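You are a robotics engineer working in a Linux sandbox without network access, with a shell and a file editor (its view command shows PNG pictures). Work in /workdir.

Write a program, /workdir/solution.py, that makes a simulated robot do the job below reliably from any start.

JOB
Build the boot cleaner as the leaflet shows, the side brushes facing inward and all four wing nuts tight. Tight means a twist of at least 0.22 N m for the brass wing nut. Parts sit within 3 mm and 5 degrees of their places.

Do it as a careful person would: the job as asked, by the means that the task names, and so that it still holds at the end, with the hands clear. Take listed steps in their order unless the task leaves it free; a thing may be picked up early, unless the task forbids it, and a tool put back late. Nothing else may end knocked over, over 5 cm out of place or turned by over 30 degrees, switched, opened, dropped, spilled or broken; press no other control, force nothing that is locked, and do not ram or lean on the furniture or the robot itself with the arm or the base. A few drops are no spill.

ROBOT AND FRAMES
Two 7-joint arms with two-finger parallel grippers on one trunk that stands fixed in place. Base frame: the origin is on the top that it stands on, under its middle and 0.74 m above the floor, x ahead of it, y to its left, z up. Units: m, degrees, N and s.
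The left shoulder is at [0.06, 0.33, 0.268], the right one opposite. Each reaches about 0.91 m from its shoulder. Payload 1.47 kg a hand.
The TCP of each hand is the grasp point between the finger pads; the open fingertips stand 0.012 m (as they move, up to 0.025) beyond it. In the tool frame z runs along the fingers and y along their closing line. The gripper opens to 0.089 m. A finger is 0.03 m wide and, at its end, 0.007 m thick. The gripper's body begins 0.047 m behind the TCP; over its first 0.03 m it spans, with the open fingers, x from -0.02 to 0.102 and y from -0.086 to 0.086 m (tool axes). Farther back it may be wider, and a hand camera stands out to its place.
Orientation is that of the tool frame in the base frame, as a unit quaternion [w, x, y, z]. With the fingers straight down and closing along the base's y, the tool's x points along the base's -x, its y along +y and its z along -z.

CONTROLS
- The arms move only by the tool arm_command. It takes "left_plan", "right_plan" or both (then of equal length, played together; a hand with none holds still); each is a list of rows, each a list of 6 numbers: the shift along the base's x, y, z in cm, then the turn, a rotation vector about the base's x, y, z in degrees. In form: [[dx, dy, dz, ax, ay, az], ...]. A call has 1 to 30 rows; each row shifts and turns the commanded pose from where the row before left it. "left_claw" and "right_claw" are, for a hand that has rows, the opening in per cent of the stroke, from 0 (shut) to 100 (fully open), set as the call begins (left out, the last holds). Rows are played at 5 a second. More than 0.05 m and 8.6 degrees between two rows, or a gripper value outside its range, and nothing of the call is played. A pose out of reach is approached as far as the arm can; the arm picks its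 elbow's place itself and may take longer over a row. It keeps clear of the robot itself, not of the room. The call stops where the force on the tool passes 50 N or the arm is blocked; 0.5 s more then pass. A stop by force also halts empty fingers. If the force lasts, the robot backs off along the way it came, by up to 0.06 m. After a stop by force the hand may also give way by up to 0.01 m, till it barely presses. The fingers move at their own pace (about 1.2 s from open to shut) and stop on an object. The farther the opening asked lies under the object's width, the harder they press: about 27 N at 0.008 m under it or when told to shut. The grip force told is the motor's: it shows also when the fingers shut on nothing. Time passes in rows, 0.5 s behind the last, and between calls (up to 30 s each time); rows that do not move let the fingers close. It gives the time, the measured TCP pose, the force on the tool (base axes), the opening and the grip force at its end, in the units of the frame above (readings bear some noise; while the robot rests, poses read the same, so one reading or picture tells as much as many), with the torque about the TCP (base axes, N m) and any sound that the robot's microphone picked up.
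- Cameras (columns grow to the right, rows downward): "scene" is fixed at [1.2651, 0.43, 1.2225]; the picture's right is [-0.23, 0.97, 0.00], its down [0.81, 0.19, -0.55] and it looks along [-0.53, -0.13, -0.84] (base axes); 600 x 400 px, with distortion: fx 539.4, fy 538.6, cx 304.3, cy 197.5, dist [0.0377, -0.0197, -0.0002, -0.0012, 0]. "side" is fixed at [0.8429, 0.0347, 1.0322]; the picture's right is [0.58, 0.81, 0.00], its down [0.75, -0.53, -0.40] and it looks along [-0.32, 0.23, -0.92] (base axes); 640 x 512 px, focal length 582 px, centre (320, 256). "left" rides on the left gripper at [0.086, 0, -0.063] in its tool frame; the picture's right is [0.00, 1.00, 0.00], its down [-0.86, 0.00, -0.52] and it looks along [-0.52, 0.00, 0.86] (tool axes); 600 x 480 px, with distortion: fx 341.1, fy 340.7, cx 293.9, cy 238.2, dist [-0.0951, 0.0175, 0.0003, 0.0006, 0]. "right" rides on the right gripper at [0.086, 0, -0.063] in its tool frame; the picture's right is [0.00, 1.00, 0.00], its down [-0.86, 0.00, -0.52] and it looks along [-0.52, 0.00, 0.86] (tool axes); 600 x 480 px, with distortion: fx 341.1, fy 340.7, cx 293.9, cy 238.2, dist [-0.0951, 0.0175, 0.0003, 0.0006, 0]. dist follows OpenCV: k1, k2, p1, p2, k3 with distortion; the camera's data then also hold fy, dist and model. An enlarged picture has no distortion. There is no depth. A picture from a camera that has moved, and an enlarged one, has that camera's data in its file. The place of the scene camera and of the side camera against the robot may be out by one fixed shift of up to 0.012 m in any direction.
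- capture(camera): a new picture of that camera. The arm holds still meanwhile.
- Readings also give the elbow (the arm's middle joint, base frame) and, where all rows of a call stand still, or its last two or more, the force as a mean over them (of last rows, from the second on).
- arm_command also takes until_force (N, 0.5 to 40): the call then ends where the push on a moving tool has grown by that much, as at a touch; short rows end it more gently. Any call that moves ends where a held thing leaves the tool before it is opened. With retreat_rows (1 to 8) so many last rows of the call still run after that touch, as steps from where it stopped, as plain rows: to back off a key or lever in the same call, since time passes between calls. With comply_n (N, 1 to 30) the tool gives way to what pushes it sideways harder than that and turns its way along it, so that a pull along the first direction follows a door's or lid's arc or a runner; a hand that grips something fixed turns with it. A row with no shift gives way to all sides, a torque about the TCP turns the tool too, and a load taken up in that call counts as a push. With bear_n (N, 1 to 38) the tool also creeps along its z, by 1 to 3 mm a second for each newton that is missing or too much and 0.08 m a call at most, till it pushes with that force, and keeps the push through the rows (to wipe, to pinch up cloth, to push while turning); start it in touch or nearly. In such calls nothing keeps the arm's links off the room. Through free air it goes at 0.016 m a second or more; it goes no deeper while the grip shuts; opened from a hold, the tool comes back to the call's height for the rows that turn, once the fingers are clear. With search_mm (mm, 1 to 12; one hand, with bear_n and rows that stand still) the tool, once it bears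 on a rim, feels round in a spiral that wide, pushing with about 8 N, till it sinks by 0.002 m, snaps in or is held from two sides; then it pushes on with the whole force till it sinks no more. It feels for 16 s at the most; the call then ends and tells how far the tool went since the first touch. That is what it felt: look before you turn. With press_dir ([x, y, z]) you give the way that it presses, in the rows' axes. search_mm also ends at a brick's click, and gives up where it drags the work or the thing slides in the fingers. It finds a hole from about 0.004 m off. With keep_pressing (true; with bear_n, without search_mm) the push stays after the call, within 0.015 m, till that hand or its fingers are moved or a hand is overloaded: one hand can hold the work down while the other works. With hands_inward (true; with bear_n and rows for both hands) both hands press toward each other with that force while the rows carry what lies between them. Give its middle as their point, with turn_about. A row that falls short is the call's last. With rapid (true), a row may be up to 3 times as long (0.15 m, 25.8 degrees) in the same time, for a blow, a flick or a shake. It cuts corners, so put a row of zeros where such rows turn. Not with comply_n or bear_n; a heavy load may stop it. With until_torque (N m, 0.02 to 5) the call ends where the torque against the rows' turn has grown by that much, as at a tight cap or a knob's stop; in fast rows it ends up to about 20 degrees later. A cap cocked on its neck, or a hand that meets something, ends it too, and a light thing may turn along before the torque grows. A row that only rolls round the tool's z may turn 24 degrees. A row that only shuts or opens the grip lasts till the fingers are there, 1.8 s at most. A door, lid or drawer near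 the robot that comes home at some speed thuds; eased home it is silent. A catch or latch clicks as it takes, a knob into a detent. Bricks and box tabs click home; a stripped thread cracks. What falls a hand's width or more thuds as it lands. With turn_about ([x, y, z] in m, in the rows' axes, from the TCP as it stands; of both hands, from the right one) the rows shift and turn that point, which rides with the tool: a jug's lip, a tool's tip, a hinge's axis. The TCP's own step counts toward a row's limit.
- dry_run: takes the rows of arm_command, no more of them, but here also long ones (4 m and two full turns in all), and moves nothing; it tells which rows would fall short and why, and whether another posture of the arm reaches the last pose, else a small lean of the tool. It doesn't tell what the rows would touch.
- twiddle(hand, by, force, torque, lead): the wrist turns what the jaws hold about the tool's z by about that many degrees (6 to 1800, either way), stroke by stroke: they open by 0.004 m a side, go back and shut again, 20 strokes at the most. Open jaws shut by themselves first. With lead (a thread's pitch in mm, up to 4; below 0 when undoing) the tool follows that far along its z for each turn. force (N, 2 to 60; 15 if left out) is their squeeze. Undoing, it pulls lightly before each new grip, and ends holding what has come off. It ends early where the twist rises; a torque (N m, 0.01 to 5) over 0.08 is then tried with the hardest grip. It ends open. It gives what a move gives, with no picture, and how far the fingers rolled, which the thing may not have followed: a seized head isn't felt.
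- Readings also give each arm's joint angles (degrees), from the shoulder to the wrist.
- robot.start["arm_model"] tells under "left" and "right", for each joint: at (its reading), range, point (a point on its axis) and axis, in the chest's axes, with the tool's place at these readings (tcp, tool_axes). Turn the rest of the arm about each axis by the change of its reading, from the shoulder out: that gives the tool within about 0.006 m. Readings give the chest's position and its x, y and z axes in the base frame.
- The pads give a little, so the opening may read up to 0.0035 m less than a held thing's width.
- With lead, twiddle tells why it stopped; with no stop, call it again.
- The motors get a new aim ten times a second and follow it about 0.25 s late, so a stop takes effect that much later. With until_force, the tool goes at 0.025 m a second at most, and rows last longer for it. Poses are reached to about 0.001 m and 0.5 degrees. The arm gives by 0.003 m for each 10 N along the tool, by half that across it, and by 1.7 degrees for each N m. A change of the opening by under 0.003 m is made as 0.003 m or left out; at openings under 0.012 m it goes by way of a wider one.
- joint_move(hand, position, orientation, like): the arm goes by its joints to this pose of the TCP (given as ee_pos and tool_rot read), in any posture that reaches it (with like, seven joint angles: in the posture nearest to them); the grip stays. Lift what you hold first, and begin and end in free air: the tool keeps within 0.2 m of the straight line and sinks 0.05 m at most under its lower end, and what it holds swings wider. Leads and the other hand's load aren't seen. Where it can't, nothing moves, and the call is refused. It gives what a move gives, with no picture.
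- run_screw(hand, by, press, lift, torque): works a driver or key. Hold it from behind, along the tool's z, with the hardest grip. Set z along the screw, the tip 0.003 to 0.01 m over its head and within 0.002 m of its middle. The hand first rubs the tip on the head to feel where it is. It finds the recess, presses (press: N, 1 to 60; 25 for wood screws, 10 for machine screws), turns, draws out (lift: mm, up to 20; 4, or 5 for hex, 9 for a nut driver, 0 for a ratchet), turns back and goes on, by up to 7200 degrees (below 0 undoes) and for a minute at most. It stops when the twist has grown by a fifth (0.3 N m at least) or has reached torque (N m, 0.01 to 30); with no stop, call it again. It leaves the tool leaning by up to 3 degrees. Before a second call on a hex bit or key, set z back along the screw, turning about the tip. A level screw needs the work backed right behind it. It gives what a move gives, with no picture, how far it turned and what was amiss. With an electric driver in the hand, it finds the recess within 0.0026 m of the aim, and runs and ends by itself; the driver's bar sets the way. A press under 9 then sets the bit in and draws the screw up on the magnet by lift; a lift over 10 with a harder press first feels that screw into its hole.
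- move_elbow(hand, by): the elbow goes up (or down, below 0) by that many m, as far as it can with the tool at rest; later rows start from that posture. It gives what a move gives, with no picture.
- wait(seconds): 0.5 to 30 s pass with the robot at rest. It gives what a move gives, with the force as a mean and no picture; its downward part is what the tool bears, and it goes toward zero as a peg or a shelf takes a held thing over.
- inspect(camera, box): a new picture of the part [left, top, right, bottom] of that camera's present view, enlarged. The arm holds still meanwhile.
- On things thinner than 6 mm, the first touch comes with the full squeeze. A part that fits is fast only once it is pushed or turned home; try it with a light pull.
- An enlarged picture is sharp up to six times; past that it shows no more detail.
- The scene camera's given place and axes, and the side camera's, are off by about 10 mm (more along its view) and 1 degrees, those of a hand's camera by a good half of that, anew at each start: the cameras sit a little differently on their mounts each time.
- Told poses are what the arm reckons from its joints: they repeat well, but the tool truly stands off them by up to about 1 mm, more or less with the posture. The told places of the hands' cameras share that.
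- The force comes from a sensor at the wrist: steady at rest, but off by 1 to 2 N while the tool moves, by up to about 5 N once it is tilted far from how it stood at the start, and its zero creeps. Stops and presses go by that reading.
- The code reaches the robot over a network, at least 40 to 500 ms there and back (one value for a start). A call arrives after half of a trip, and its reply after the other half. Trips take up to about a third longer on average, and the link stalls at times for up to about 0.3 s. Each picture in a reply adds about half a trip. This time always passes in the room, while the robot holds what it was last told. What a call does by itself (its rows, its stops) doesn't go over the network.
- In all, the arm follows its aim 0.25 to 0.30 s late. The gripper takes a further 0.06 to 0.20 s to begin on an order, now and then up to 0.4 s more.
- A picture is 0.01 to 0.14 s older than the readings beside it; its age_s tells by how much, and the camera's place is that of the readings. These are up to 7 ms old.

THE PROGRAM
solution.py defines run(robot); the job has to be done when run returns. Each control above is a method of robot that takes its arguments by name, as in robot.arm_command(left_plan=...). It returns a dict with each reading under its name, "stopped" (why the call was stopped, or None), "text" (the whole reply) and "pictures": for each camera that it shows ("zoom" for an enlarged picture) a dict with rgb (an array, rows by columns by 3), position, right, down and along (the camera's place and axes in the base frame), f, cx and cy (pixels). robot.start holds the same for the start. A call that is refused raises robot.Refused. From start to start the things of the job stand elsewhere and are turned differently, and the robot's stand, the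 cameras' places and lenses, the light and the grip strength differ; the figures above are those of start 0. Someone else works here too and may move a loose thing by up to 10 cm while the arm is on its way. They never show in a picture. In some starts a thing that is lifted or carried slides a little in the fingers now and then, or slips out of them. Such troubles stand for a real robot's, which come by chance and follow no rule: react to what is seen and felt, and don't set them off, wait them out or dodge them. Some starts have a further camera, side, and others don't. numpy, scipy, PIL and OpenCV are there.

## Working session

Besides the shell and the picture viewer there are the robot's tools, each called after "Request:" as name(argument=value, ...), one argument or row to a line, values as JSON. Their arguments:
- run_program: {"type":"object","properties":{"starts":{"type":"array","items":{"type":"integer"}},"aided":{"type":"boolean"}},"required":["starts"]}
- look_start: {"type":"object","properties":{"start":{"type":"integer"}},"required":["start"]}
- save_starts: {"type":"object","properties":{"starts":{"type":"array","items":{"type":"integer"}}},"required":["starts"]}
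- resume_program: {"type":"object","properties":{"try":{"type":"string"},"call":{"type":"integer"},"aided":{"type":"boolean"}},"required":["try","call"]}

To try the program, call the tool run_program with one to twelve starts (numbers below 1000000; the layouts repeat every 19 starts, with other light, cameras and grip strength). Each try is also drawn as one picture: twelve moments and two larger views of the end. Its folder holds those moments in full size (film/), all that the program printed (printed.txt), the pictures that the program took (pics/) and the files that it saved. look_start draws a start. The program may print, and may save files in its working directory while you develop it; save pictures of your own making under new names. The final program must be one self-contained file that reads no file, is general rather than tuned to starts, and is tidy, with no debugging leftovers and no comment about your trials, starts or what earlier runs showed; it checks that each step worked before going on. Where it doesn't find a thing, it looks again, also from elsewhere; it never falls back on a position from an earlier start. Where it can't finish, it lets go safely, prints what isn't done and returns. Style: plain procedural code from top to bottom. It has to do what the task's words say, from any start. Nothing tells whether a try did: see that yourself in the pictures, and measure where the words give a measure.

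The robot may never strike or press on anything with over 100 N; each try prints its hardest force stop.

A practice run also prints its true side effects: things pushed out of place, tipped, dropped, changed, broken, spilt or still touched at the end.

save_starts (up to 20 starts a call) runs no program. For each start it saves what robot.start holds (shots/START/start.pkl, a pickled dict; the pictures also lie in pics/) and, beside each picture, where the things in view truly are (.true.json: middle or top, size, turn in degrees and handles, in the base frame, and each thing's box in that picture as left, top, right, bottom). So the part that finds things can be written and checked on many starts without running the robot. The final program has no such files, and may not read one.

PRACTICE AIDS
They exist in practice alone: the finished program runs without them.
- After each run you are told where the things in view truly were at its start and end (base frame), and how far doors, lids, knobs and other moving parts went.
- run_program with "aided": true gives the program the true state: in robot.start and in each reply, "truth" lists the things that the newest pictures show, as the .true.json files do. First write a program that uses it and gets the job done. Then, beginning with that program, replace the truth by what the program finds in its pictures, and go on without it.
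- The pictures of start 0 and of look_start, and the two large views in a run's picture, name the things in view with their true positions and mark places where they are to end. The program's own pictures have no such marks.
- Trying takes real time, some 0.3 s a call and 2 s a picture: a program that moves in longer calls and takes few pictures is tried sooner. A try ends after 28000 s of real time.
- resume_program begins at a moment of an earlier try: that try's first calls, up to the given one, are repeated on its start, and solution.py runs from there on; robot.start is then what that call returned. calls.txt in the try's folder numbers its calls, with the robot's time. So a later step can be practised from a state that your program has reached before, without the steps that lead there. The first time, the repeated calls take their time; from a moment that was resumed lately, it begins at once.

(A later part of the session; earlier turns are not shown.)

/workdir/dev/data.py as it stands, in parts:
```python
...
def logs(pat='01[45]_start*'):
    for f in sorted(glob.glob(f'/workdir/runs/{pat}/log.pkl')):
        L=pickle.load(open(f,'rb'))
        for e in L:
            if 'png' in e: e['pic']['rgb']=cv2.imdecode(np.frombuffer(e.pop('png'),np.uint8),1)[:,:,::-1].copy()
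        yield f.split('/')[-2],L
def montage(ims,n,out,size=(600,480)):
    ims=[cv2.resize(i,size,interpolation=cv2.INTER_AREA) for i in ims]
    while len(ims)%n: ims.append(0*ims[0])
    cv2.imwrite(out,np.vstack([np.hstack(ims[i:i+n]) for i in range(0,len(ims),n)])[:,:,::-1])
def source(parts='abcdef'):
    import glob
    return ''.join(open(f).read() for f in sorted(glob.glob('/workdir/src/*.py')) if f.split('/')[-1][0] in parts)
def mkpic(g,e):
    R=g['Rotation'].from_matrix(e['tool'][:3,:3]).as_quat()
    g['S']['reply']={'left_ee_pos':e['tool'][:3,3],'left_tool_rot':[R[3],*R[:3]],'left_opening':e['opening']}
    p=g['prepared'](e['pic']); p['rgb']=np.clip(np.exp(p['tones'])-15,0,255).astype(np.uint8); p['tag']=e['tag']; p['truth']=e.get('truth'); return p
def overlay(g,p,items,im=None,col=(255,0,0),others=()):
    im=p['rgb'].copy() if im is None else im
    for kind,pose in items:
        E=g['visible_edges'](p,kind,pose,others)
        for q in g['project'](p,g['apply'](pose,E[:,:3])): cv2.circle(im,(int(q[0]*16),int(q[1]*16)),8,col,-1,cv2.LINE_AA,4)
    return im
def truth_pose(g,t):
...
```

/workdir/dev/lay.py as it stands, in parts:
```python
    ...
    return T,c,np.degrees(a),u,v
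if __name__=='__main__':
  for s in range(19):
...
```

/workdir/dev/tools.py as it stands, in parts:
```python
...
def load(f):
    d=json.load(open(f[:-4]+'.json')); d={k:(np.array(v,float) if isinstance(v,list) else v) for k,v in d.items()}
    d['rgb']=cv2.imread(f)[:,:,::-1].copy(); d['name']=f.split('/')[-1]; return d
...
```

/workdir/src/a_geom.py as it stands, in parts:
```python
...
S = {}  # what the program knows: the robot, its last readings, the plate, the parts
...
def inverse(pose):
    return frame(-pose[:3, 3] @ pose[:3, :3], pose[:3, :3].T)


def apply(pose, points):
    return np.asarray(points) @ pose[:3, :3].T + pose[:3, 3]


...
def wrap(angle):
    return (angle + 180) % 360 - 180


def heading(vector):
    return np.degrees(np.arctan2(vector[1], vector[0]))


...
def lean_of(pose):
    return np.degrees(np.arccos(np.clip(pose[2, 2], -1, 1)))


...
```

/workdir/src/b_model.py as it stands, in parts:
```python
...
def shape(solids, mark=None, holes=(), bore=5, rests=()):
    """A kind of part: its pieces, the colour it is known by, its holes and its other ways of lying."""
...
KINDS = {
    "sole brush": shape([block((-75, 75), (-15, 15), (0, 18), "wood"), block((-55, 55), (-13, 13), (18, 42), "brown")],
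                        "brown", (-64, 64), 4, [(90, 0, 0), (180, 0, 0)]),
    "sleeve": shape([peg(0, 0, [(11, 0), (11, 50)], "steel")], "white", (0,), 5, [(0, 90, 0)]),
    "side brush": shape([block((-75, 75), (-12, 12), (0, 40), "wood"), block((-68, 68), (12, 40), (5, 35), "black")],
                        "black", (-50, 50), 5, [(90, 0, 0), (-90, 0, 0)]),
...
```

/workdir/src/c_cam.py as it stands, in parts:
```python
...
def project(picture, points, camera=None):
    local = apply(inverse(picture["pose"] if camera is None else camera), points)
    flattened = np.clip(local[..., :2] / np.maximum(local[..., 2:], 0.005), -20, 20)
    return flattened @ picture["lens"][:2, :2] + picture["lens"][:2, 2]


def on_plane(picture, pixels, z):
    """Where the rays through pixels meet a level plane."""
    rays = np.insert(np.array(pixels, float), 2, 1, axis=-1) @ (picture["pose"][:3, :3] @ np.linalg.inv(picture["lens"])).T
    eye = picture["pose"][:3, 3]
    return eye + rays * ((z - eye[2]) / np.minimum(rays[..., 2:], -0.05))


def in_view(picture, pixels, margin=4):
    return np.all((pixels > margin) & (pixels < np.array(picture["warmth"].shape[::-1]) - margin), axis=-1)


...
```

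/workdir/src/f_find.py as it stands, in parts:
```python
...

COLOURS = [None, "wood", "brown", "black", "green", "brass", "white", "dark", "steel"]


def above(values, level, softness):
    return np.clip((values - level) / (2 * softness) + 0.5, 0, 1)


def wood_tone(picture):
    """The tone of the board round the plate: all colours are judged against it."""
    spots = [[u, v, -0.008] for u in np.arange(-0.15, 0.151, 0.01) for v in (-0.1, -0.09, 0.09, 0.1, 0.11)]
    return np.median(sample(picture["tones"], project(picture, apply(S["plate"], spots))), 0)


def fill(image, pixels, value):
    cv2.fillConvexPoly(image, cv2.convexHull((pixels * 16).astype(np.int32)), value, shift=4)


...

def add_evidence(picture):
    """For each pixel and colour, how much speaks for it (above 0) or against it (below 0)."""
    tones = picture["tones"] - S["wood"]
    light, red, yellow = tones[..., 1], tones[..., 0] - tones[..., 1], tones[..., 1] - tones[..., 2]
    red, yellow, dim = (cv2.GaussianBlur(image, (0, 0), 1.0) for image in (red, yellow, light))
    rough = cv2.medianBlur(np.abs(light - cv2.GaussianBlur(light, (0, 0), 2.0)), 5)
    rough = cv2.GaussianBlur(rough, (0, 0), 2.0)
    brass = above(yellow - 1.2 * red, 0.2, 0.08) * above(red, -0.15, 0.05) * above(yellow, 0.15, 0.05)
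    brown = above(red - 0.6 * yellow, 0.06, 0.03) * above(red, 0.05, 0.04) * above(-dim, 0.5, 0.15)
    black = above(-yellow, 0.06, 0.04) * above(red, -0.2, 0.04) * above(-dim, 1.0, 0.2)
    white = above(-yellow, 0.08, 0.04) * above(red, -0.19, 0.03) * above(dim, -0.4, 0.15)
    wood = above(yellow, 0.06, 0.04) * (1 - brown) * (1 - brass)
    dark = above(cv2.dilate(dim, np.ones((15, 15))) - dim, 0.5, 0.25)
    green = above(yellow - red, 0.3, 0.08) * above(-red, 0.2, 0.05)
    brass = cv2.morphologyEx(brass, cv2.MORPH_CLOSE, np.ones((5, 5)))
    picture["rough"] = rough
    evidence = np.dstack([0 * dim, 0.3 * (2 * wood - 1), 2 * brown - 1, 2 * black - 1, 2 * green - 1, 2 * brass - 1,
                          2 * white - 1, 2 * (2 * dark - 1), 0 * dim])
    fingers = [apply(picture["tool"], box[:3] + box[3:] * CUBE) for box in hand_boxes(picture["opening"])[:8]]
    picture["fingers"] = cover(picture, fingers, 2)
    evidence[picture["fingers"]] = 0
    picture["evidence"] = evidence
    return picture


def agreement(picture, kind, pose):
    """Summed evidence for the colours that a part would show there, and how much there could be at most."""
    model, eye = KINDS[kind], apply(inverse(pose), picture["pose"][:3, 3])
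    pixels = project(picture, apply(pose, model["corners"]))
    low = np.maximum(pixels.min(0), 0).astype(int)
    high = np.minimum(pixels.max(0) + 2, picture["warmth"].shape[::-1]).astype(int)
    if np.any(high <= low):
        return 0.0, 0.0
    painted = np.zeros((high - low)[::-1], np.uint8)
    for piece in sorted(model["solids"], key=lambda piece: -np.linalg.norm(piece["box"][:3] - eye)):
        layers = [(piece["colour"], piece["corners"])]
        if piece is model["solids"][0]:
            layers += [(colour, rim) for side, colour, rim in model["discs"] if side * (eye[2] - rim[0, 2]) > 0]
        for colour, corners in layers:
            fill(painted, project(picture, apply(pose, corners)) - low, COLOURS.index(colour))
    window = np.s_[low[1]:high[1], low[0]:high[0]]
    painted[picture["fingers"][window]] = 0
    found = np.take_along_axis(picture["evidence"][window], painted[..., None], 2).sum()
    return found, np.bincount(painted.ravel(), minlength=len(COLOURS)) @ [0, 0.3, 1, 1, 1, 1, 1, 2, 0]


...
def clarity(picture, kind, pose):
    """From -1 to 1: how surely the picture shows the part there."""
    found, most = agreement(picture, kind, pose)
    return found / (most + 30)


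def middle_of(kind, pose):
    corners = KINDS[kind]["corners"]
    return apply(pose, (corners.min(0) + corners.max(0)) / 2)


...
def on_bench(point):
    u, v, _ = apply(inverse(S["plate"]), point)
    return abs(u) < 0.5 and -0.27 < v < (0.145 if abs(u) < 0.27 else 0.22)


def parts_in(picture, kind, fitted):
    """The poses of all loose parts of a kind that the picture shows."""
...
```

View /workdir/tmp/a.png

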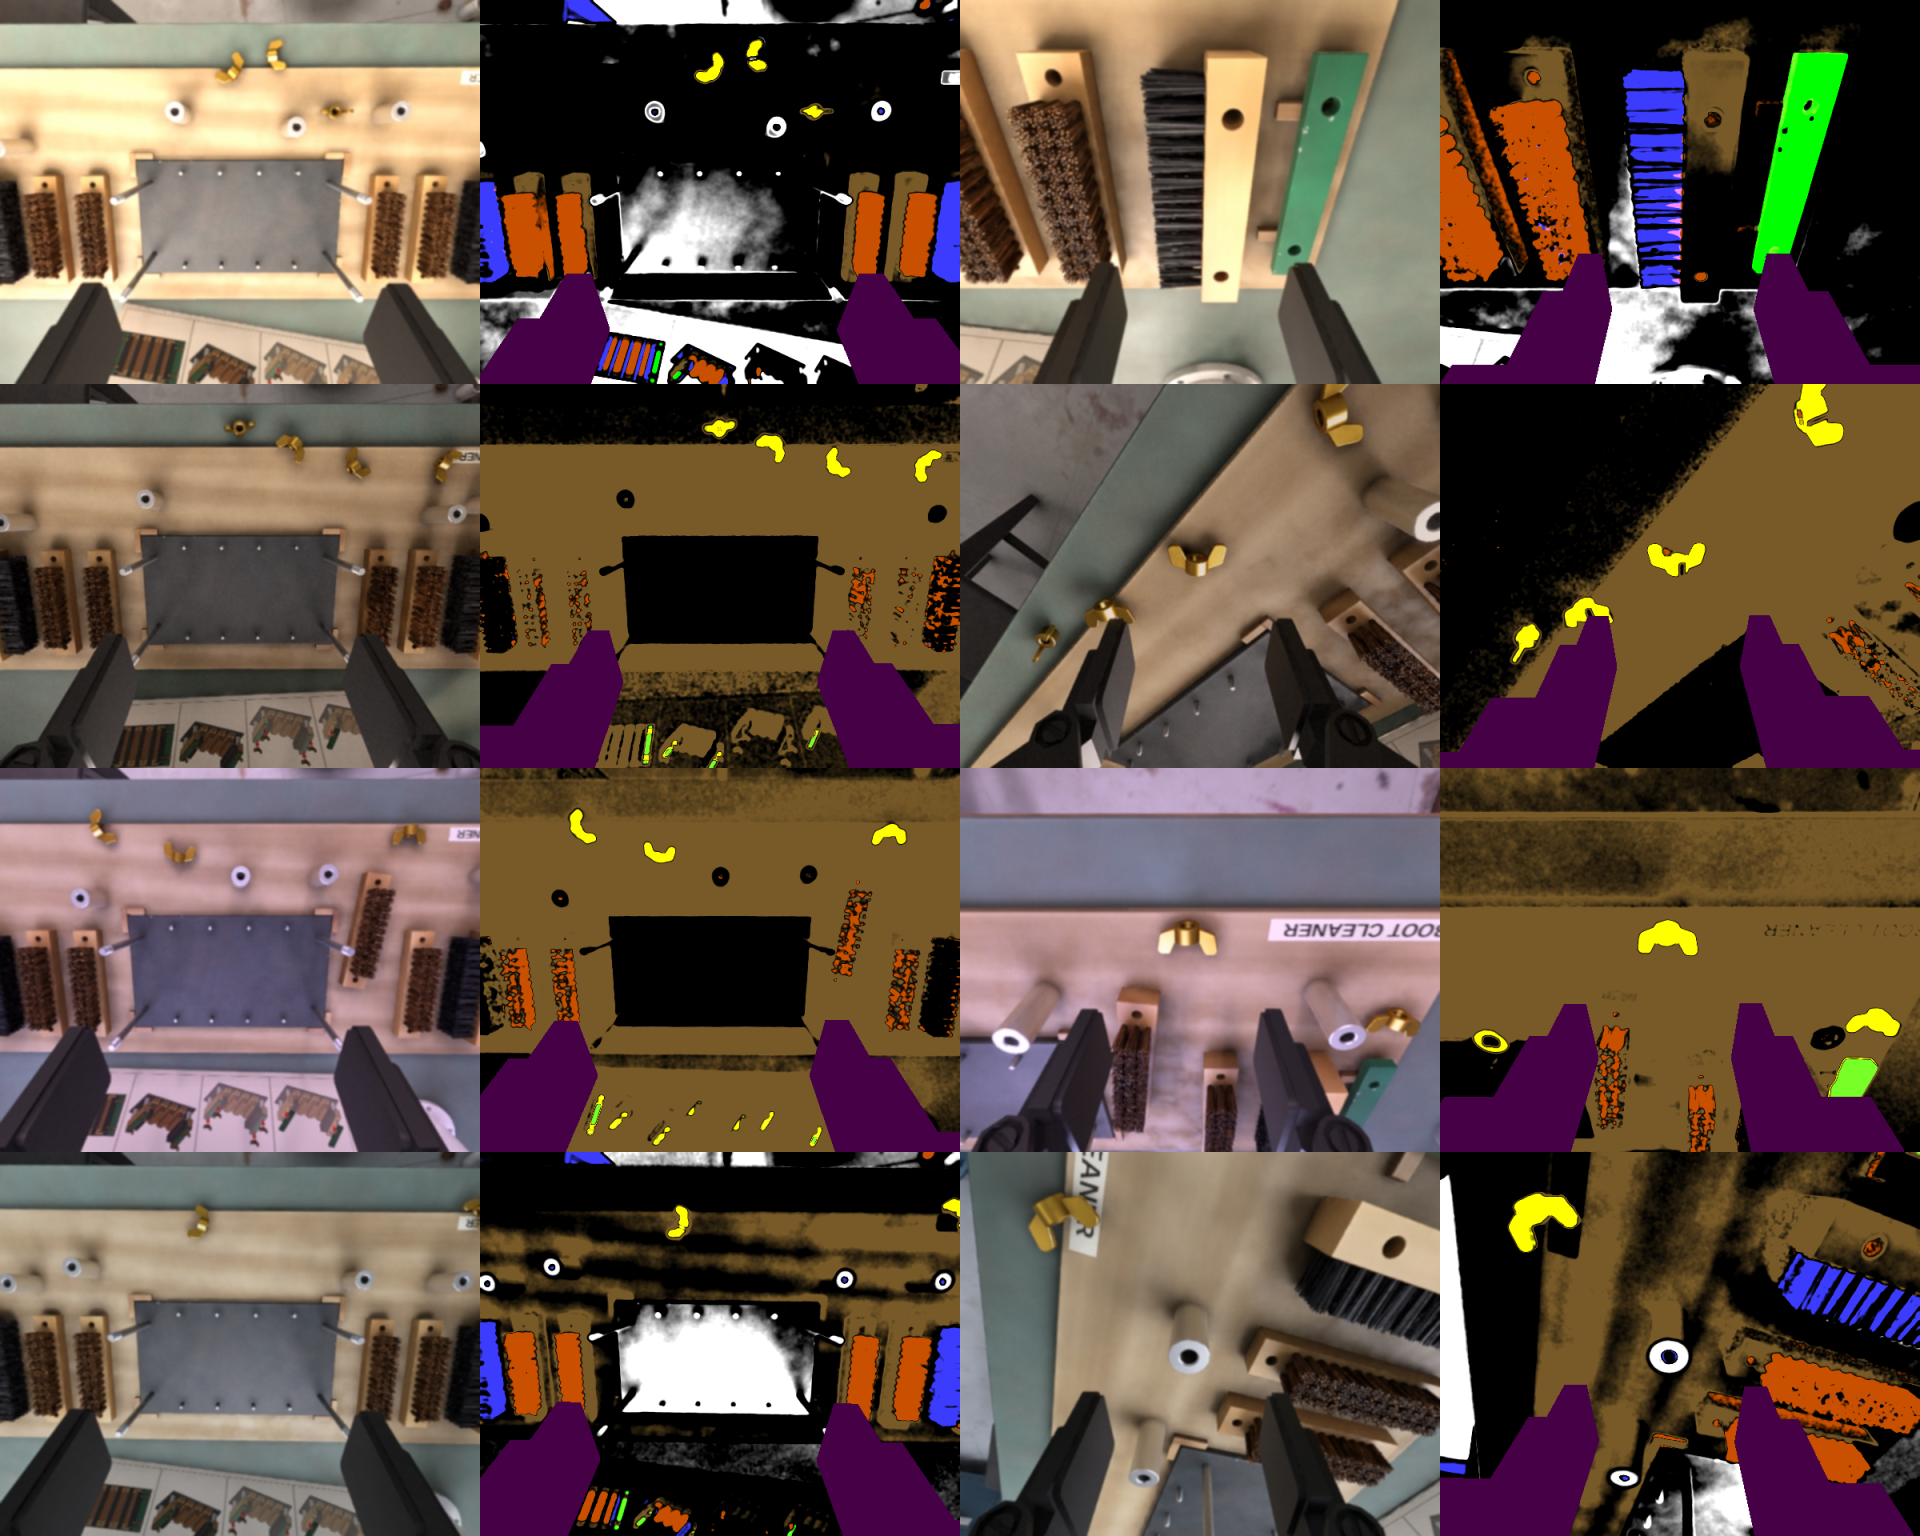

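```bash
cd /workdir && OMP_NUM_THREADS=1 python3 tmp/t_cal.py > /dev/null; cat > tmp/t7.py <<'E'
import sys,time; sys.path.insert(0,'/workdir/dev')
from data import *
exec(source()); g=globals(); np.set_printoptions(precision=2,suppress=True,linewidth=200)
cal=pickle.load(open('tmp/cal.pkl','rb')); ims=[]; B=[]
for n,L in logs():
    S['mount'],S['plate']=cal[n]; pics=[mkpic(g,e) for e in L if 'pic' in e]
    W=np.array([wood_tone(p) for p in pics[:6]]); print(n,'r',W[:,0]-W[:,1],'y',W[:,1]-W[:,2],'l',W[:,1])
    if n[-2:] in('26','30'): ims+=[pics[0]['rgb'],pics[1]['rgb'],pics[5]['rgb']]
montage(ims,3,'tmp/a.png',(400,320))
E
OMP_NUM_THREADS=1 python3 tmp/t7.py
```

```text
014_start20 r [0.15 0.15 0.14 0.13 0.16 0.13] y [0.21 0.22 0.2  0.18 0.2  0.18] l [5.28 5.29 5.32 5.32 5.23 5.35]
014_start21 r [0.1  0.12 0.11 0.11 0.13 0.1 ] y [0.15 0.17 0.16 0.16 0.17 0.14] l [5.29 5.29 5.33 5.29 5.28 5.41]
014_start22 r [-0.01  0.15  0.15  0.14  0.15  0.14] y [-0.04  0.23  0.23  0.21  0.23  0.2 ] l [4.47 5.09 5.07 5.12 5.03 5.17]
014_start23 r [0.02 0.15 0.15 0.14 0.14 0.13] y [0.01 0.26 0.25 0.24 0.26 0.23] l [4.57 5.16 5.13 5.17 5.07 5.14]
015_start24 r [0.18 0.13 0.17 0.17 0.18 0.09] y [0.26 0.27 0.27 0.25 0.27 0.25] l [5.37 5.47 5.42 5.39 5.37 5.5 ]
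015_start26 r [0.04 0.21 0.2  0.21 0.21 0.2 ] y [0.02 0.24 0.25 0.24 0.25 0.21] l [4.05 4.69 4.71 4.74 4.7  4.75]
015_start27 r [0.14 0.12 0.13 0.12 0.12 0.11] y [0.19 0.18 0.17 0.18 0.19 0.15] l [5.17 5.22 5.1  5.25 5.03 5.12]
015_start30 r [0.07 0.22 0.22 0.23 0.23 0.22] y [-0.24 -0.    0.01 -0.    0.01 -0.02] l [4.42 5.06 5.08 5.13 5.04 5.07]
015_start32 r [0.15 0.14 0.14 0.14 0.15 0.13] y [0.21 0.22 0.22 0.22 0.23 0.21] l [4.96 5.07 5.14 5.11 5.05 5.1 ]
015_start33 r [0.05 0.1  0.09 0.1  0.1  0.09] y [0.09 0.16 0.15 0.15 0.15 0.13] l [4.95 5.26 5.28 5.26 5.2  5.23]
015_start34 r [0.13 0.13 0.13 0.13 0.14 0.13] y [0.16 0.17 0.17 0.15 0.18 0.15] l [5.31 5.21 5.18 5.27 5.14 5.26]
015_start35 r [0.12 0.12 0.11 0.1  0.12 0.1 ] y [0.19 0.19 0.18 0.15 0.19 0.16] l [5.34 5.28 5.32 5.3  5.25 5.38]
015_start36 r [0.04 0.05 0.05 0.04 0.06 0.04] y [0.12 0.12 0.12 0.11 0.13 0.11] l [5.27 5.27 5.29 5.3  5.26 5.29]
015_start37 r [-0.03  0.12  0.12  0.11  0.13  0.11] y [-0.06  0.18  0.19  0.18  0.19  0.15] l [4.82 5.38 5.27 5.3  5.31 5.4 ]
```

```bash
cd /workdir && python3 - <<'E'
s=open('src/f_find.py').read()
s=s.replace('''    spots = [[u, v, -0.008] for u in np.arange(-0.15, 0.151, 0.01) for v in (-0.1, -0.09, 0.09, 0.1, 0.11)]''','''    spots = [[u, v, -0.008] for u in np.arange(-0.2, 0.201, 0.01) for v in np.arange(-0.18, -0.09, 0.01)]''')
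s=s.replace("The tone of the board round the plate","The tone of the board beside the plate")
a=s.index("    rough = cv2.median"); b=s.index("    brass = above")
s=s[:a]+'''    blue, span = tones[..., 2], int(0.03 * picture["lens"][0, 0] / max(picture["pose"][2, 3] - 0.06, 0.08))
    glint = cv2.morphologyEx(blue, cv2.MORPH_TOPHAT, np.ones((span, span)))
'''+s[b:]
s=s.replace('''above(red, -0.19, 0.03) * above(dim, -0.4, 0.15)''','''above(dim, -0.5, 0.15) * above(glint, 0.2, 0.1)''')
s=s.replace("wood = above(yellow, 0.06, 0.04)","wood = above(yellow, 0.08, 0.06)")
s=s.replace('''    brass = cv2.morphologyEx(brass, cv2.MORPH_CLOSE, np.ones((5, 5)))
    picture["rough"] = rough
''','''    brass, brown, black = (cv2.morphologyEx(image, cv2.MORPH_CLOSE, np.ones((5, 5))) for image in (brass, brown, black))
''')
open('src/f_find.py','w').write(s)
E
sed -i 's/^BOARD = .*/BOARD = (-0.421, 0.421, -0.1955, 0.127)/' src/b_model.py
cat > tmp/t8.py <<'E'
import sys,time; sys.path.insert(0,'/workdir/dev')
from data import *
exec(source()); g=globals(); np.set_printoptions(precision=1,suppress=True,linewidth=200)
cal=pickle.load(open('tmp/cal.pkl','rb')); ims=[]; St={}
def yawerr(kind,a,b):
    if kind=='sleeve': return 0
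    if kind=='wing nut' and lean_of(b)>45: return wrap(heading(a[:3,2])-heading(b[:3,2]))
    e=wrap(heading(a[:3,1])-heading(b[:3,1])); return e if kind=='side brush' else (e+90)%180-90
for n,L in logs(*sys.argv[1:]):
    S['mount'],S['plate']=cal[n]; pics=[mkpic(g,e) for e in L if 'pic' in e]; S['wood']=wood_tone(pics[5]); t0=time.time()
    for ip,p in enumerate(pics[4:7]):
        add_evidence(p); T=[truth_pose(g,t) for t in p['truth']]; bad=False; items=[]
        for kind in list(KINDS)[:5]:
            F=parts_in(p,kind,[]); items+=[(kind,f) for f in F]; TT=[q for k,q in T if k==kind]
            near=lambda q: abs((middle_of(kind,q)-p['pose'][:3,3])@S['plate'][:3,0])<0.17
            for f in F:
                d=[np.linalg.norm(middle_of(kind,f)-middle_of(kind,q)) for q in TT]
                if not near(f): continue
                if not d or min(d)>0.02: print(n,ip,'FALSE',kind,apply(inverse(S['plate']),middle_of(kind,f))*1e3,round(clarity(p,kind,f),2)); bad=True; continue
                q=TT[np.argmin(d)]; e=(middle_of(kind,f)-middle_of(kind,q))*1e3; r=[*e,yawerr(kind,f,q),lean_of(f)-lean_of(q),clarity(p,kind,f)*100]
                St.setdefault(kind,[]).append(r)
                if abs(r[3])>15 or abs(r[4])>30: print(n,ip,'TURN',kind,np.array(r)); bad=True
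            for q in TT:
                if near(q) and not any(np.linalg.norm(middle_of(kind,f)-middle_of(kind,q))<0.02 for f in F): print(n,ip,'MISS',kind,apply(inverse(S['plate']),middle_of(kind,q))*1e3,round(clarity(p,kind,q),2)); bad=True
        if bad: ims.append(overlay(g,p,items))
print(time.time()-t0)
for k,v in St.items(): v=np.array(v); print(k,len(v),'mean',v.mean(0),'std',v.std(0),'max',np.abs(v).max(0),'min clar',v[:,5].min())
if ims: montage(ims[:6],3,'tmp/a.png')
E
OMP_NUM_THREADS=1 python3 tmp/t8.py
```

```text
014_start20 0 MISS side brush [324.7  15.5  11.3] -0.07
014_start20 1 MISS wing nut [  12.9 -203.    -8.7] 0.18
014_start20 1 MISS wing nut [ -41.6 -202.3   -9.7] 0.23
014_start20 1 MISS wing nut [-146.9 -162.    -0.7] 0.3
014_start23 0 FALSE side brush [ 374.  -273.8    3.2] 0.55
014_start23 0 MISS side brush [323.6  14.7  12.2] 0.25
014_start23 2 MISS wing nut [-317.7 -188.1    0.2] 0.32
015_start24 0 FALSE sleeve [334.9  61.5  17.1] 0.32
015_start24 0 MISS side brush [323.5  12.6  12.1] 0.04
015_start24 0 MISS top rail [391.4  12.4   4.1] 0.18
015_start24 1 MISS wing nut [-120.9 -140.6    3.2] -0.16
015_start24 1 MISS wing nut [ -46.2 -210.1   -8.9] 0.16
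015_start24 2 MISS wing nut [-120.9 -140.6    3.2] -0.01
015_start26 0 MISS side brush [323.4  14.6  12.1] 0.27
015_start26 2 FALSE sleeve [-418.6   66.9   17.1] 0.67
015_start27 0 MISS side brush [307.  102.4  11.4] -0.15
015_start27 1 TURN wing nut [-1.5  1.6  0.3 16.1  0.  32.8]
015_start30 0 FALSE sleeve [ 197.2 -243.9    8.5] 0.62
015_start30 0 FALSE sleeve [ 151.7 -244.5    8.5] 0.73
015_start30 0 FALSE sleeve [ 245.5 -243.4    8.5] 0.55
015_start30 0 FALSE sleeve [  90.2 -252.3   -5.5] 0.42
015_start30 0 FALSE sleeve [ 271.6 -244.7    8.5] 0.74
015_start30 1 FALSE sleeve [  23.  -243.1    8.5] 0.64
015_start30 1 FALSE sleeve [  73.  -244.     8.5] 0.74
015_start30 1 FALSE sleeve [ -29.9 -243.2    8.5] 0.64
015_start30 1 FALSE sleeve [ 103.9 -243.5    8.5] 0.65
015_start30 1 FALSE sleeve [ -56.9 -243.7    8.5] 0.59
015_start30 1 FALSE sleeve [  -3.4 -243.8    8.5] 0.68
015_start32 0 MISS side brush [324.   15.6  12. ] 0.02
015_start32 1 MISS wing nut [ -14.1 -150.9   -0. ] 0.35
015_start32 2 FALSE sleeve [-445.3 -248.8    8. ] 0.71
015_start33 0 MISS side brush [322.9  15.5  11.8] 0.09
015_start33 0 MISS wing nut [ 359.7 -100.4   -0.2] 0.16
015_start34 0 FALSE side brush [ 383.8 -274.9    3. ] 0.43
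015_start34 0 MISS side brush [330.2  95.1  12. ] 0.03
015_start34 1 FALSE side brush [-147.5 -309.7    3. ] 0.35
015_start34 1 MISS wing nut [   2.7 -161.3    0. ] 0.31
015_start35 0 FALSE side brush [ 341.  -230.5    8.7] 0.56
015_start35 0 MISS side brush [ 311.  -191.1   11.7] 0.72
015_start35 1 FALSE side brush [-150.3 -305.7    2.7] 0.48
015_start35 1 TURN wing nut [ 1.4 -5.2 -8.7 15.2  0.  37.6]
015_start35 1 MISS wing nut [  94.6 -183.    -0.3] 0.27
015_start35 2 FALSE side brush [-328.5 -303.7    2.7] 0.47
015_start36 0 MISS side brush [321.6  88.2  12.4] 0.15
015_start36 0 TURN wing nut [ -1.4   4.1   2.7  97.  -90.   45.6]
015_start36 1 TURN wing nut [  0.4  -1.4   0.3 -16.8   0.   40.8]
015_start37 2 TURN wing nut [   4.4    1.1    0.7 -146.   -90.    36.1]
3.066901445388794
sole brush 57 mean [-1.1  0.4 -0.   0.1  0.  65.5] std [1.  1.3 0.  0.6 0.  6.8] max [ 2.9  3.4  0.   1.8  0.  78.5] min clar 50.17781776867463
sleeve 65 mean [-0.7  0.9 -0.   0.   0.  74.2] std [0.5 0.8 0.  0.  0.  6.5] max [ 2.3  3.   0.   0.   0.  83.3] min clar 49.34976740400921
top rail 27 mean [-2.   2.1 -7.5 -0.1  0.  75.1] std [2.5 2.4 0.  0.5 0.  6.7] max [ 5.8  5.9  7.5  1.8  0.  84. ] min clar 57.097479164690824
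wing nut 58 mean [ 0.2  0.1  0.1 -0.  -3.1 59.2] std [ 1.1  1.3  1.3 23.4 16.4 11. ] max [  4.4   5.2   8.7 146.   90.   75.5] min clar 32.811377058813584
side brush 18 mean [-0.5  0.9 -0.   0.5  0.  45.3] std [0.5 0.7 0.  0.6 0.  9.2] max [ 1.7  2.5  0.   1.3  0.  61.5] min clar 31.100136621898443
```

```bash
cd /workdir && cat >> dev/data.py <<'E'
def evim(p):
    e=p['evidence']; im=np.zeros(e.shape[:2]+(3,))
    for c,col in zip(range(1,8),[(120,90,40),(200,80,0),(60,60,255),(0,255,0),(255,255,0),(255,255,255),(0,0,0)]):
        im+=np.clip(e[...,c:c+1]/np.abs(e[...,c]).max(),0,1)*col
    im[p['fingers']]=(70,0,70); return np.clip(im,0,255).astype(np.uint8)
E
cat > tmp/t9.py <<'E'
import sys,time; sys.path.insert(0,'/workdir/dev')
from data import *
exec(source()); g=globals(); np.set_printoptions(precision=2,suppress=True,linewidth=200)
cal=pickle.load(open('tmp/cal.pkl','rb')); ims=[]
W={'20':[(0,'side',1),(1,'wing',1)],'24':[(0,'side',1),(1,'wing',1),(0,'top',1)],'27':[(0,'side',1)],'33':[(0,'side',1),(0,'wing',1)],'35':[(1,'wing',1)]}
for n,L in logs():
    if n[-2:] not in W: continue
    S['mount'],S['plate']=cal[n]; pics=[mkpic(g,e) for e in L if 'pic' in e]; S['wood']=wood_tone(pics[5])
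    for ip,k,_ in W[n[-2:]]:
        p=add_evidence(pics[4+ip]); T=[truth_pose(g,t) for t in p['truth']]
        T=[(kk,q) for kk,q in T if kk.startswith(k) and in_view(p,project(p,middle_of(kk,q)),50)]
        kk,q=min(T,key=lambda t:clarity(p,*t)); c=project(p,middle_of(kk,q)); b=40 if k=='wing' else 110
        for im in (np.clip(p['rgb']/(np.exp(S['wood'])-15)*[200,175,140],0,255).astype(np.uint8),evim(p)):
            ims.append(cv2.resize(cv2.getRectSubPix(im,(b,b),tuple(c)) if k=='wing' else cv2.getRectSubPix(im,(150,150),tuple(c)),(300,300),interpolation=cv2.INTER_CUBIC))
montage(ims,6,'tmp/a.png',(300,300))
E
OMP_NUM_THREADS=1 python3 tmp/t9.py
```

```text
(no output)
```

View /workdir/tmp/a.png

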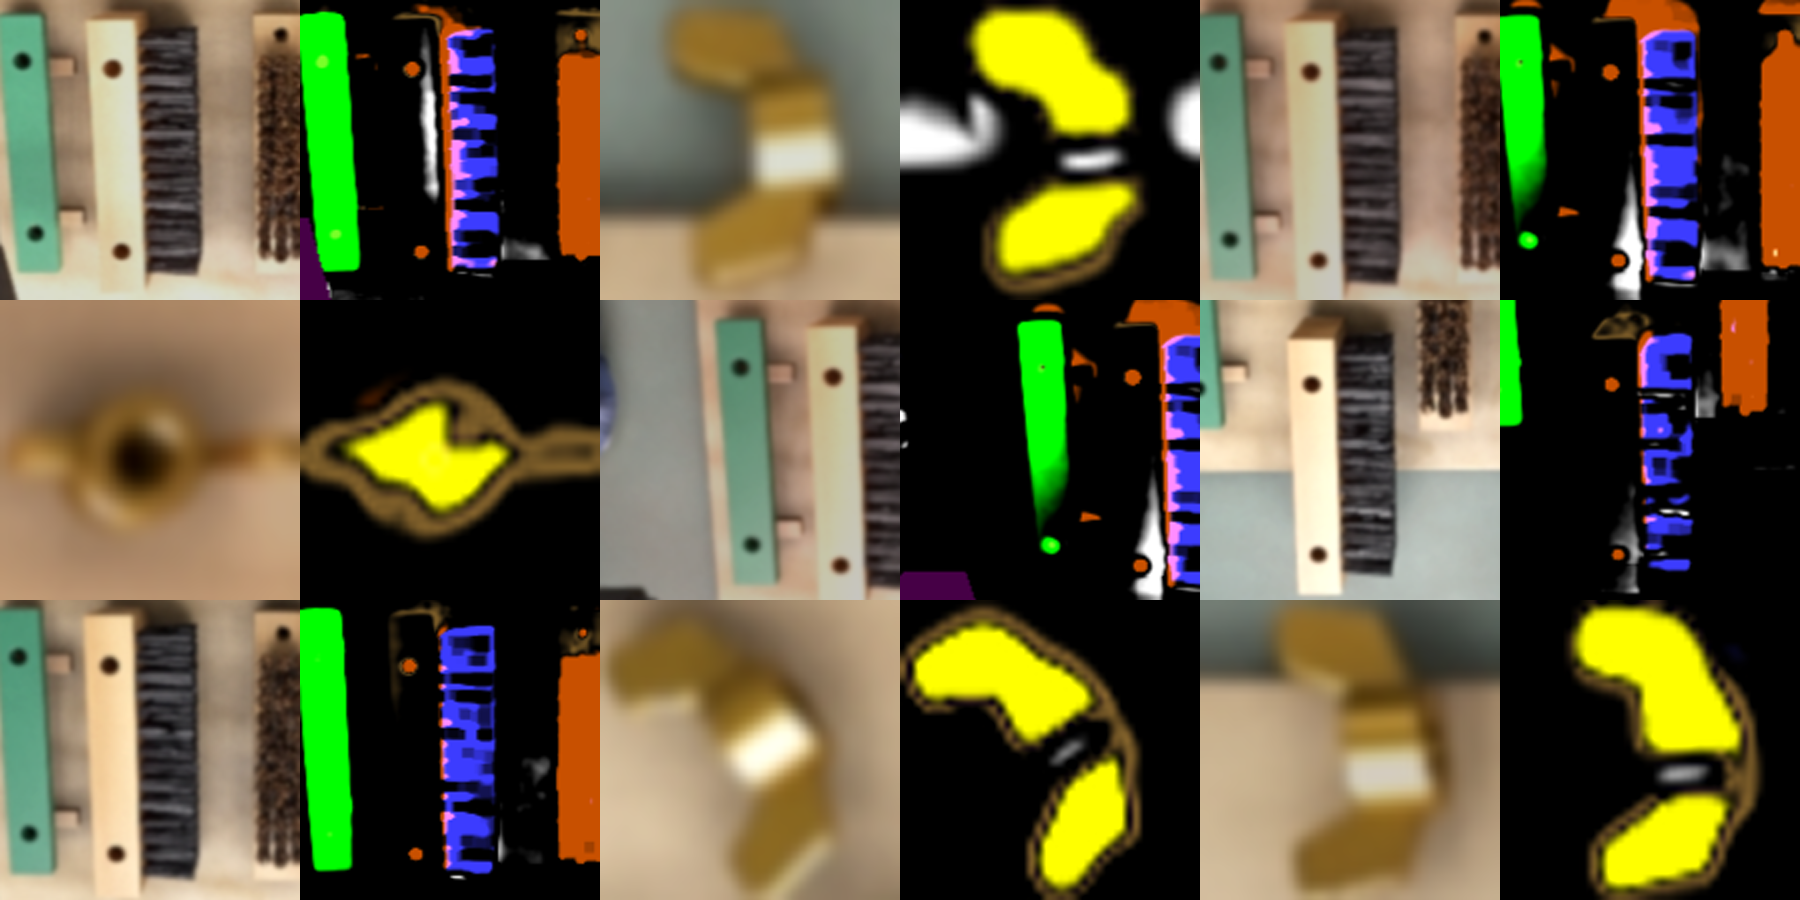

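```bash
cd /workdir && cat > tmp/t10.py <<'E'
import sys,time; sys.path.insert(0,'/workdir/dev')
from data import *
exec(source()); g=globals(); np.set_printoptions(precision=2,suppress=True,linewidth=200)
cal=pickle.load(open('tmp/cal.pkl','rb')); rng=np.random.default_rng(0)
names=['bg','wood','brown','black','green','brass','steel','plate','finger','board','ring','bench','hole']
def labels(p,Q,items):
    lab=np.zeros(p['warmth'].shape,np.uint8)
    yy,xx=np.mgrid[:lab.shape[0],:lab.shape[1]]
    for z,box,l in((0,(-.44,.44,-.24,.13),11),(0.009,BOARD,9),(0.017,(-.135,.135,-.08,.08),7)):
        q=apply(inverse(Q),on_plane(p,np.dstack([xx,yy]),z)); lab[(q[...,0]>box[0])&(q[...,0]<box[1])&(q[...,1]>box[2])&(q[...,1]<box[3])]=l
    items=[(k,po,s) for k,po in items for s in KINDS[k]['solids']]+[('plate',Q,s) for s in KINDS['plate']['solids'][1:]]
    items.sort(key=lambda i:-np.linalg.norm(apply(i[1],i[2]['box'][:3])-p['pose'][:3,3]))
    for k,po,s in items:
        if apply(inverse(p['pose'])@po,s['corners'])[:,2].max()<0.02: continue
        fill(lab,project(p,apply(po,s['corners'])),names.index(s['colour']))
        if s is KINDS[k]['solids'][0]:
            for side,c,rim in KINDS[k]['discs']:
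                if side>0: fill(lab,project(p,apply(po,rim)),10 if c=='white' else 12)
    lab[p['fingers']]=8; lab[p['tones'].max(2)<2.75]=0
    return lab
if __name__=='__main__':
  D={}
  for n,L in logs():
    S['mount'],S['plate']=cal[n]; pics=[mkpic(g,e) for e in L if 'pic' in e]; S['wood']=wood_tone(pics[5])
    for p in pics[4:]:
        add_evidence(p); lab=labels(p,S['plate'],[truth_pose(g,t) for t in p['truth']])
        t=p['tones']-S['wood']; l=t[...,1]; B=lambda x,s:cv2.GaussianBlur(x,(0,0),s)
        k=np.ones((9,9)); 
        rough=B(cv2.morphologyEx(l,cv2.MORPH_CLOSE,k)-cv2.morphologyEx(l,cv2.MORPH_OPEN,k),3)
        F=np.dstack([B(t[...,0]-l,1),B(l-t[...,2],1),B(l,1),rough,B(l,2.5),p['evidence'][...,1:8]])
        for i,nm in enumerate(names):
            m=cv2.erode((lab==i).astype(np.uint8),np.ones((3,3) if nm in('ring','hole','brass') else(7,7)))>0
            if m.sum()>100: f=F[m]; D.setdefault(nm,[]).append(f[rng.integers(len(f),size=100)])
  for k,v in D.items():
    v=np.array(v); f=v.reshape(-1,v.shape[2]); print(f'{k:7}',*[np.percentile(x,[3,50,97]) for x in (f[:,0],f[:,1],f[:,1]-1.2*f[:,0],f[:,4],f[:,3])])
  for k,v in D.items():
    v=np.array(v)[...,5:]; m=(v>0).mean(1); print(f'{k:7}','mean',m.mean(0),'p5',np.percentile(m,5,axis=0),'p95',np.percentile(m,95,axis=0))
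E
OMP_NUM_THREADS=1 python3 tmp/t10.py
```

```text
bg      [-0.3  -0.17 -0.  ] [-0.43 -0.16 -0.08] [-0.15  0.02  0.14] [-1.16 -0.32  0.1 ] [0.   0.01 0.21]
wood    [-0.07  0.11  0.24] [-0.08  0.15  0.3 ] [-0.07  0.02  0.09] [-1.13 -0.3   0.24] [0.   0.03 0.26]
brown   [0.06 0.19 0.31] [-0.1   0.09  0.23] [-0.25 -0.15 -0.02] [-1.95 -1.29 -0.72] [0.15 0.42 0.9 ]
black   [-0.13 -0.08  0.08] [-0.26 -0.22 -0.08] [-0.24 -0.12 -0.05] [-2.17 -1.47 -0.86] [0.13 0.39 0.9 ]
green   [-0.74 -0.6  -0.26] [-0.15  0.01  0.12] [0.17 0.73 0.94] [-0.91 -0.31  0.08] [0.   0.02 0.19]
brass   [-0.1   0.11  0.24] [-0.03  0.57  0.76] [0.02 0.43 0.56] [-1.04 -0.44  0.23] [0.01 0.15 0.54]
steel   [-0.12  0.01  0.08] [-0.21 -0.01  0.06] [-0.1  -0.03  0.01] [-0.91 -0.35 -0.05] [0.   0.03 0.31]
plate   [-0.18 -0.12 -0.05] [-0.29 -0.23 -0.2 ] [-0.15 -0.08 -0.05] [-0.86 -0.48 -0.03] [0.   0.02 0.15]
finger  [-0.21 -0.09  0.05] [-0.23 -0.16  0.01] [-0.15 -0.06  0.1 ] [-1.8  -1.19 -0.04] [0.01 0.04 0.36]
board   [-0.06  0.01  0.08] [-0.1  -0.01  0.06] [-0.08 -0.01  0.02] [-0.82 -0.1   0.18] [0.   0.01 0.14]
ring    [-0.18 -0.11 -0.03] [-0.24 -0.18 -0.04] [-0.12 -0.06  0.15] [-0.3   0.04  0.43] [0.01 0.14 0.48]
bench   [-0.24 -0.21 -0.14] [-0.18 -0.15 -0.12] [0.03 0.1  0.14] [-0.76 -0.31 -0.05] [0.   0.01 0.12]
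hole    [-0.69 -0.04  0.35] [-0.25  0.05  0.34] [-0.17 -0.04  0.92] [-1.88 -0.88 -0.07] [0.05 0.33 0.92]
bg      mean [0.   0.01 0.03 0.   0.   0.2  0.05] p5 [0.   0.   0.   0.   0.   0.03 0.  ] p95 [0.01 0.07 0.14 0.01 0.   0.55 0.13]
wood    mean [0.62 0.11 0.   0.   0.   0.03 0.18] p5 [0.16 0.   0.   0.   0.   0.   0.  ] p95 [1.   0.45 0.   0.   0.   0.18 0.5 ]
brown   mean [0.03 0.95 0.06 0.   0.   0.   0.59] p5 [0.   0.87 0.   0.   0.   0.   0.43] p95 [0.1  1.   0.32 0.   0.   0.01 0.8 ]
black   mean [0.   0.04 0.91 0.   0.   0.   0.57] p5 [0.   0.   0.7  0.   0.   0.   0.38] p95 [0.01 0.2  1.   0.   0.   0.02 0.78]
green   mean [0.07 0.   0.   0.87 0.   0.13 0.06] p5 [0.   0.   0.   0.11 0.   0.   0.  ] p95 [0.34 0.   0.   1.   0.   0.89 0.29]
brass   mean [0.1  0.   0.   0.   0.84 0.02 0.3 ] p5 [0.02 0.   0.   0.   0.61 0.   0.1 ] p95 [0.22 0.01 0.   0.   0.98 0.09 0.49]
steel   mean [0.01 0.01 0.02 0.   0.   0.06 0.13] p5 [0. 0. 0. 0. 0. 0. 0.] p95 [0.04 0.04 0.11 0.   0.   0.29 0.46]
plate   mean [0.   0.   0.01 0.   0.   0.28 0.04] p5 [0. 0. 0. 0. 0. 0. 0.] p95 [0.   0.   0.03 0.   0.   0.97 0.11]
finger  mean [0. 0. 0. 0. 0. 0. 0.] p5 [0. 0. 0. 0. 0. 0. 0.] p95 [0. 0. 0. 0. 0. 0. 0.]
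board   mean [0.01 0.01 0.   0.   0.   0.04 0.02] p5 [0. 0. 0. 0. 0. 0. 0.] p95 [0.04 0.02 0.01 0.   0.   0.14 0.05]
ring    mean [0.   0.   0.   0.   0.   0.92 0.01] p5 [0.   0.   0.   0.   0.   0.62 0.  ] p95 [0.   0.   0.   0.   0.   1.   0.04]
bench   mean [0.   0.   0.01 0.   0.   0.19 0.02] p5 [0. 0. 0. 0. 0. 0. 0.] p95 [0.   0.   0.03 0.   0.   0.68 0.08]
hole    mean [0.24 0.22 0.14 0.16 0.   0.09 0.85] p5 [0.   0.   0.   0.   0.   0.   0.58] p95 [0.55 0.51 0.4  0.37 0.   0.35 0.99]
```

```bash
cd /workdir && python3 - <<'E'
s=open('src/f_find.py').read()
a=s.index("def add_evidence"); b=s.index("    fingers = [apply")
s=s[:a]+'''def blurred(image, width):
    return cv2.GaussianBlur(image, (0, 0), width)


def morphed(image, how, size):
    return cv2.morphologyEx(image, how, np.ones((int(size) | 1,) * 2))


def add_evidence(picture):
    """For each pixel and colour, how much speaks for it (above 0) or against it (below 0)."""
    tones = picture["tones"] - S["wood"]
    light, mm = tones[..., 1], picture["lens"][0, 0] / max(picture["pose"][2, 3] - 0.04, 0.1) / 1000
    red, yellow = blurred(tones[..., 0] - light, 0.8), blurred(light - tones[..., 2], 0.8)
    gold, glint = yellow - 1.2 * red, morphed(tones[..., 2], cv2.MORPH_TOPHAT, 30 * mm)
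    rough = blurred(morphed(light, cv2.MORPH_CLOSE, 11) - morphed(light, cv2.MORPH_OPEN, 11), 2)
    bristly = above(rough, 0.12, 0.05) * above(-morphed(blurred(light, 1), cv2.MORPH_OPEN, 5), 0.7, 0.15)
    brown, black = bristly * above(red, 0.05, 0.03), bristly * above(-red, -0.05, 0.03) * above(-yellow, 0.03, 0.04)
    brass = above(gold, 0.16, 0.06) * above(red, -0.15, 0.05) * above(yellow, 0.12, 0.05)
    shine = above(morphed(light, cv2.MORPH_TOPHAT, 9 * mm), 0.25, 0.1) * morphed(brass, cv2.MORPH_CLOSE, 8 * mm)
    brass = np.maximum(brass, shine)
    white = above(-yellow, 0.08, 0.04) * above(light, -0.5, 0.15) * above(glint, 0.2, 0.1)
    white *= np.maximum(above(-gold, -0.02, 0.03), above(light, 0.05, 0.1))
    wood = above(yellow, 0.08, 0.06) * (1 - brown) * (1 - brass)
    dark = above(morphed(light, cv2.MORPH_BLACKHAT, 12 * mm), 0.4, 0.2)
    green = above(yellow - red, 0.22, 0.07) * above(-red, 0.17, 0.05)
    none = 0.5 + 0 * light
    evidence = (2 * np.dstack([none, wood, brown, black, green, brass, white, dark, none]) - 1) * WEIGHTS
'''+s[b:]
s=s.replace('''"dark", "steel"]
''','''"dark", "steel"]
WEIGHTS = np.float32([0, 0.15, 1, 1, 1, 1, 1, 2, 0])
''').replace("@ [0, 0.3, 1, 1, 1, 1, 1, 2, 0]","@ WEIGHTS").replace("-0.27 < v <","-0.25 < v <")
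open('src/f_find.py','w').write(s)
E
OMP_NUM_THREADS=1 python3 tmp/t10.py | tail -13;OMP_NUM_THREADS=1 python3 tmp/t8.py
```

```text
bg      mean [0.   0.01 0.03 0.   0.   0.12 0.03] p5 [0.   0.   0.   0.   0.   0.01 0.  ] p95 [0.01 0.06 0.08 0.01 0.   0.32 0.09]
wood    mean [0.6  0.12 0.   0.   0.   0.03 0.16] p5 [0.21 0.   0.   0.   0.   0.   0.  ] p95 [0.94 0.47 0.   0.   0.   0.18 0.55]
brown   mean [0.02 0.94 0.02 0.   0.   0.   0.59] p5 [0.   0.83 0.   0.   0.   0.   0.21] p95 [0.06 1.   0.09 0.   0.   0.01 0.83]
black   mean [0.   0.04 0.93 0.   0.   0.01 0.51] p5 [0.   0.   0.8  0.   0.   0.   0.14] p95 [0.01 0.17 1.   0.   0.   0.06 0.82]
green   mean [0.07 0.   0.   0.92 0.   0.03 0.08] p5 [0.   0.   0.   0.31 0.   0.   0.  ] p95 [0.34 0.   0.   1.   0.   0.2  0.33]
brass   mean [0.04 0.17 0.   0.   0.89 0.02 0.26] p5 [0.   0.01 0.   0.   0.71 0.   0.03] p95 [0.11 0.36 0.   0.   1.   0.09 0.52]
steel   mean [0.01 0.   0.07 0.   0.   0.05 0.12] p5 [0. 0. 0. 0. 0. 0. 0.] p95 [0.04 0.01 0.3  0.   0.   0.25 0.62]
plate   mean [0.   0.   0.02 0.   0.   0.24 0.01] p5 [0. 0. 0. 0. 0. 0. 0.] p95 [0.   0.   0.06 0.   0.   0.96 0.05]
finger  mean [0. 0. 0. 0. 0. 0. 0.] p5 [0. 0. 0. 0. 0. 0. 0.] p95 [0. 0. 0. 0. 0. 0. 0.]
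board   mean [0.01 0.   0.   0.   0.   0.04 0.02] p5 [0. 0. 0. 0. 0. 0. 0.] p95 [0.04 0.02 0.02 0.   0.   0.14 0.05]
ring    mean [0.   0.   0.   0.   0.   0.91 0.01] p5 [0.   0.   0.   0.   0.   0.62 0.  ] p95 [0.   0.   0.   0.   0.   1.   0.03]
bench   mean [0.   0.   0.02 0.   0.   0.   0.03] p5 [0. 0. 0. 0. 0. 0. 0.] p95 [0.   0.   0.08 0.   0.   0.   0.11]
hole    mean [0.15 0.31 0.21 0.17 0.   0.09 0.86] p5 [0.   0.01 0.   0.   0.   0.   0.63] p95 [0.35 0.59 0.53 0.39 0.   0.31 0.99]
014_start20 0 MISS side brush [324.7  15.5  11.3] 0.19
014_start20 1 FALSE sleeve [ 119.3 -249.7    7.3] 0.34
015_start24 0 TURN sole brush [ 2.2 11.8 -6.  -0.1 90.  65.7]
015_start24 0 MISS side brush [323.5  12.6  12.1] 0.2
015_start24 1 MISS wing nut [-120.9 -140.6    3.2] -0.03
015_start24 2 MISS side brush [-324.2   14.    12.1] 0.26
015_start24 2 MISS wing nut [-120.9 -140.6    3.2] 0.15
015_start27 0 TURN sole brush [ 3.7 10.  -6.   0.9 90.  66. ]
015_start30 0 TURN sole brush [ 1.9 10.9 -6.   0.5 90.  61.6]
015_start30 0 FALSE sleeve [ 200.2 -245.1    8.5] 0.61
015_start30 0 FALSE sleeve [ 154.1 -244.9    8.5] 0.73
015_start30 0 FALSE sleeve [ 250.2 -244.8    8.5] 0.5
015_start30 0 FALSE sleeve [ 226.8 -245.1    8.5] 0.63
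015_start30 1 FALSE sleeve [  23.5 -244.2    8.5] 0.72
015_start30 1 FALSE sleeve [  68.9 -244.3    8.5] 0.6
015_start30 1 FALSE sleeve [ -29.8 -243.4    8.5] 0.65
015_start30 1 FALSE sleeve [ 101.8 -244.1    8.5] 0.47
015_start30 1 FALSE sleeve [  -2.5 -244.2    8.5] 0.65
015_start30 1 FALSE sleeve [ -53.5 -243.8    8.5] 0.45
015_start30 2 TURN sole brush [-8.4 -3.8 -6.   0.7 90.  64.4]
015_start32 0 TURN sole brush [ 1.  10.1 -6.   0.4 90.  53.5]
015_start32 0 TURN sole brush [ 1.8  9.6 -6.  -0.3 90.  42.5]
015_start32 2 TURN sole brush [-6.6 -8.9 -6.   0.2 90.  66.7]
015_start32 2 TURN sole brush [-11.   -4.5  -6.   -0.3  90.   61. ]
015_start32 2 FALSE sleeve [-447.4 -248.9    8. ] 0.72
015_start33 0 TURN sole brush [ 4.3  9.9 -6.   0.3 90.  65.7]
015_start33 2 FALSE sleeve [-442.6 -247.6    7.8] 0.43
015_start36 0 TURN wing nut [ -0.9   3.7   2.7  97.  -90.   60.6]
015_start37 1 FALSE sleeve [ 120.8 -249.5    8.6] 0.5
2.188093900680542
sole brush 57 mean [-0.9  0.6 -0.9  0.1 14.2 62.8] std [ 2.3  3.8  2.2  0.7 32.8  7.4] max [11.  11.8  6.   2.9 90.  78.6] min clar 42.51993506368797
sleeve 65 mean [-0.7  0.9 -0.   0.   0.  74.5] std [0.6 0.8 0.  0.  0.  7.4] max [ 2.6  2.9  0.   0.   0.  84.2] min clar 46.65071001704435
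top rail 28 mean [-2.1  2.2 -7.5 -0.   0.  84.4] std [2.4 2.5 0.  0.3 0.  5.3] max [ 5.3  6.   7.5  1.3  0.  90.7] min clar 60.68491771397038
wing nut 68 mean [ 0.   0.2  0.2  2.2 -1.3 68. ] std [ 0.9  1.1  0.5 11.8 10.8 10.2] max [ 2.7  3.7  2.7 97.  90.  83.1] min clar 40.26655677411196
side brush 25 mean [-0.6  1.  -0.4 -0.1  0.  57.9] std [0.9 1.  1.8 0.5 0.  7. ] max [ 2.4  2.5  9.   1.   0.  67.4] min clar 42.380088263561035
```

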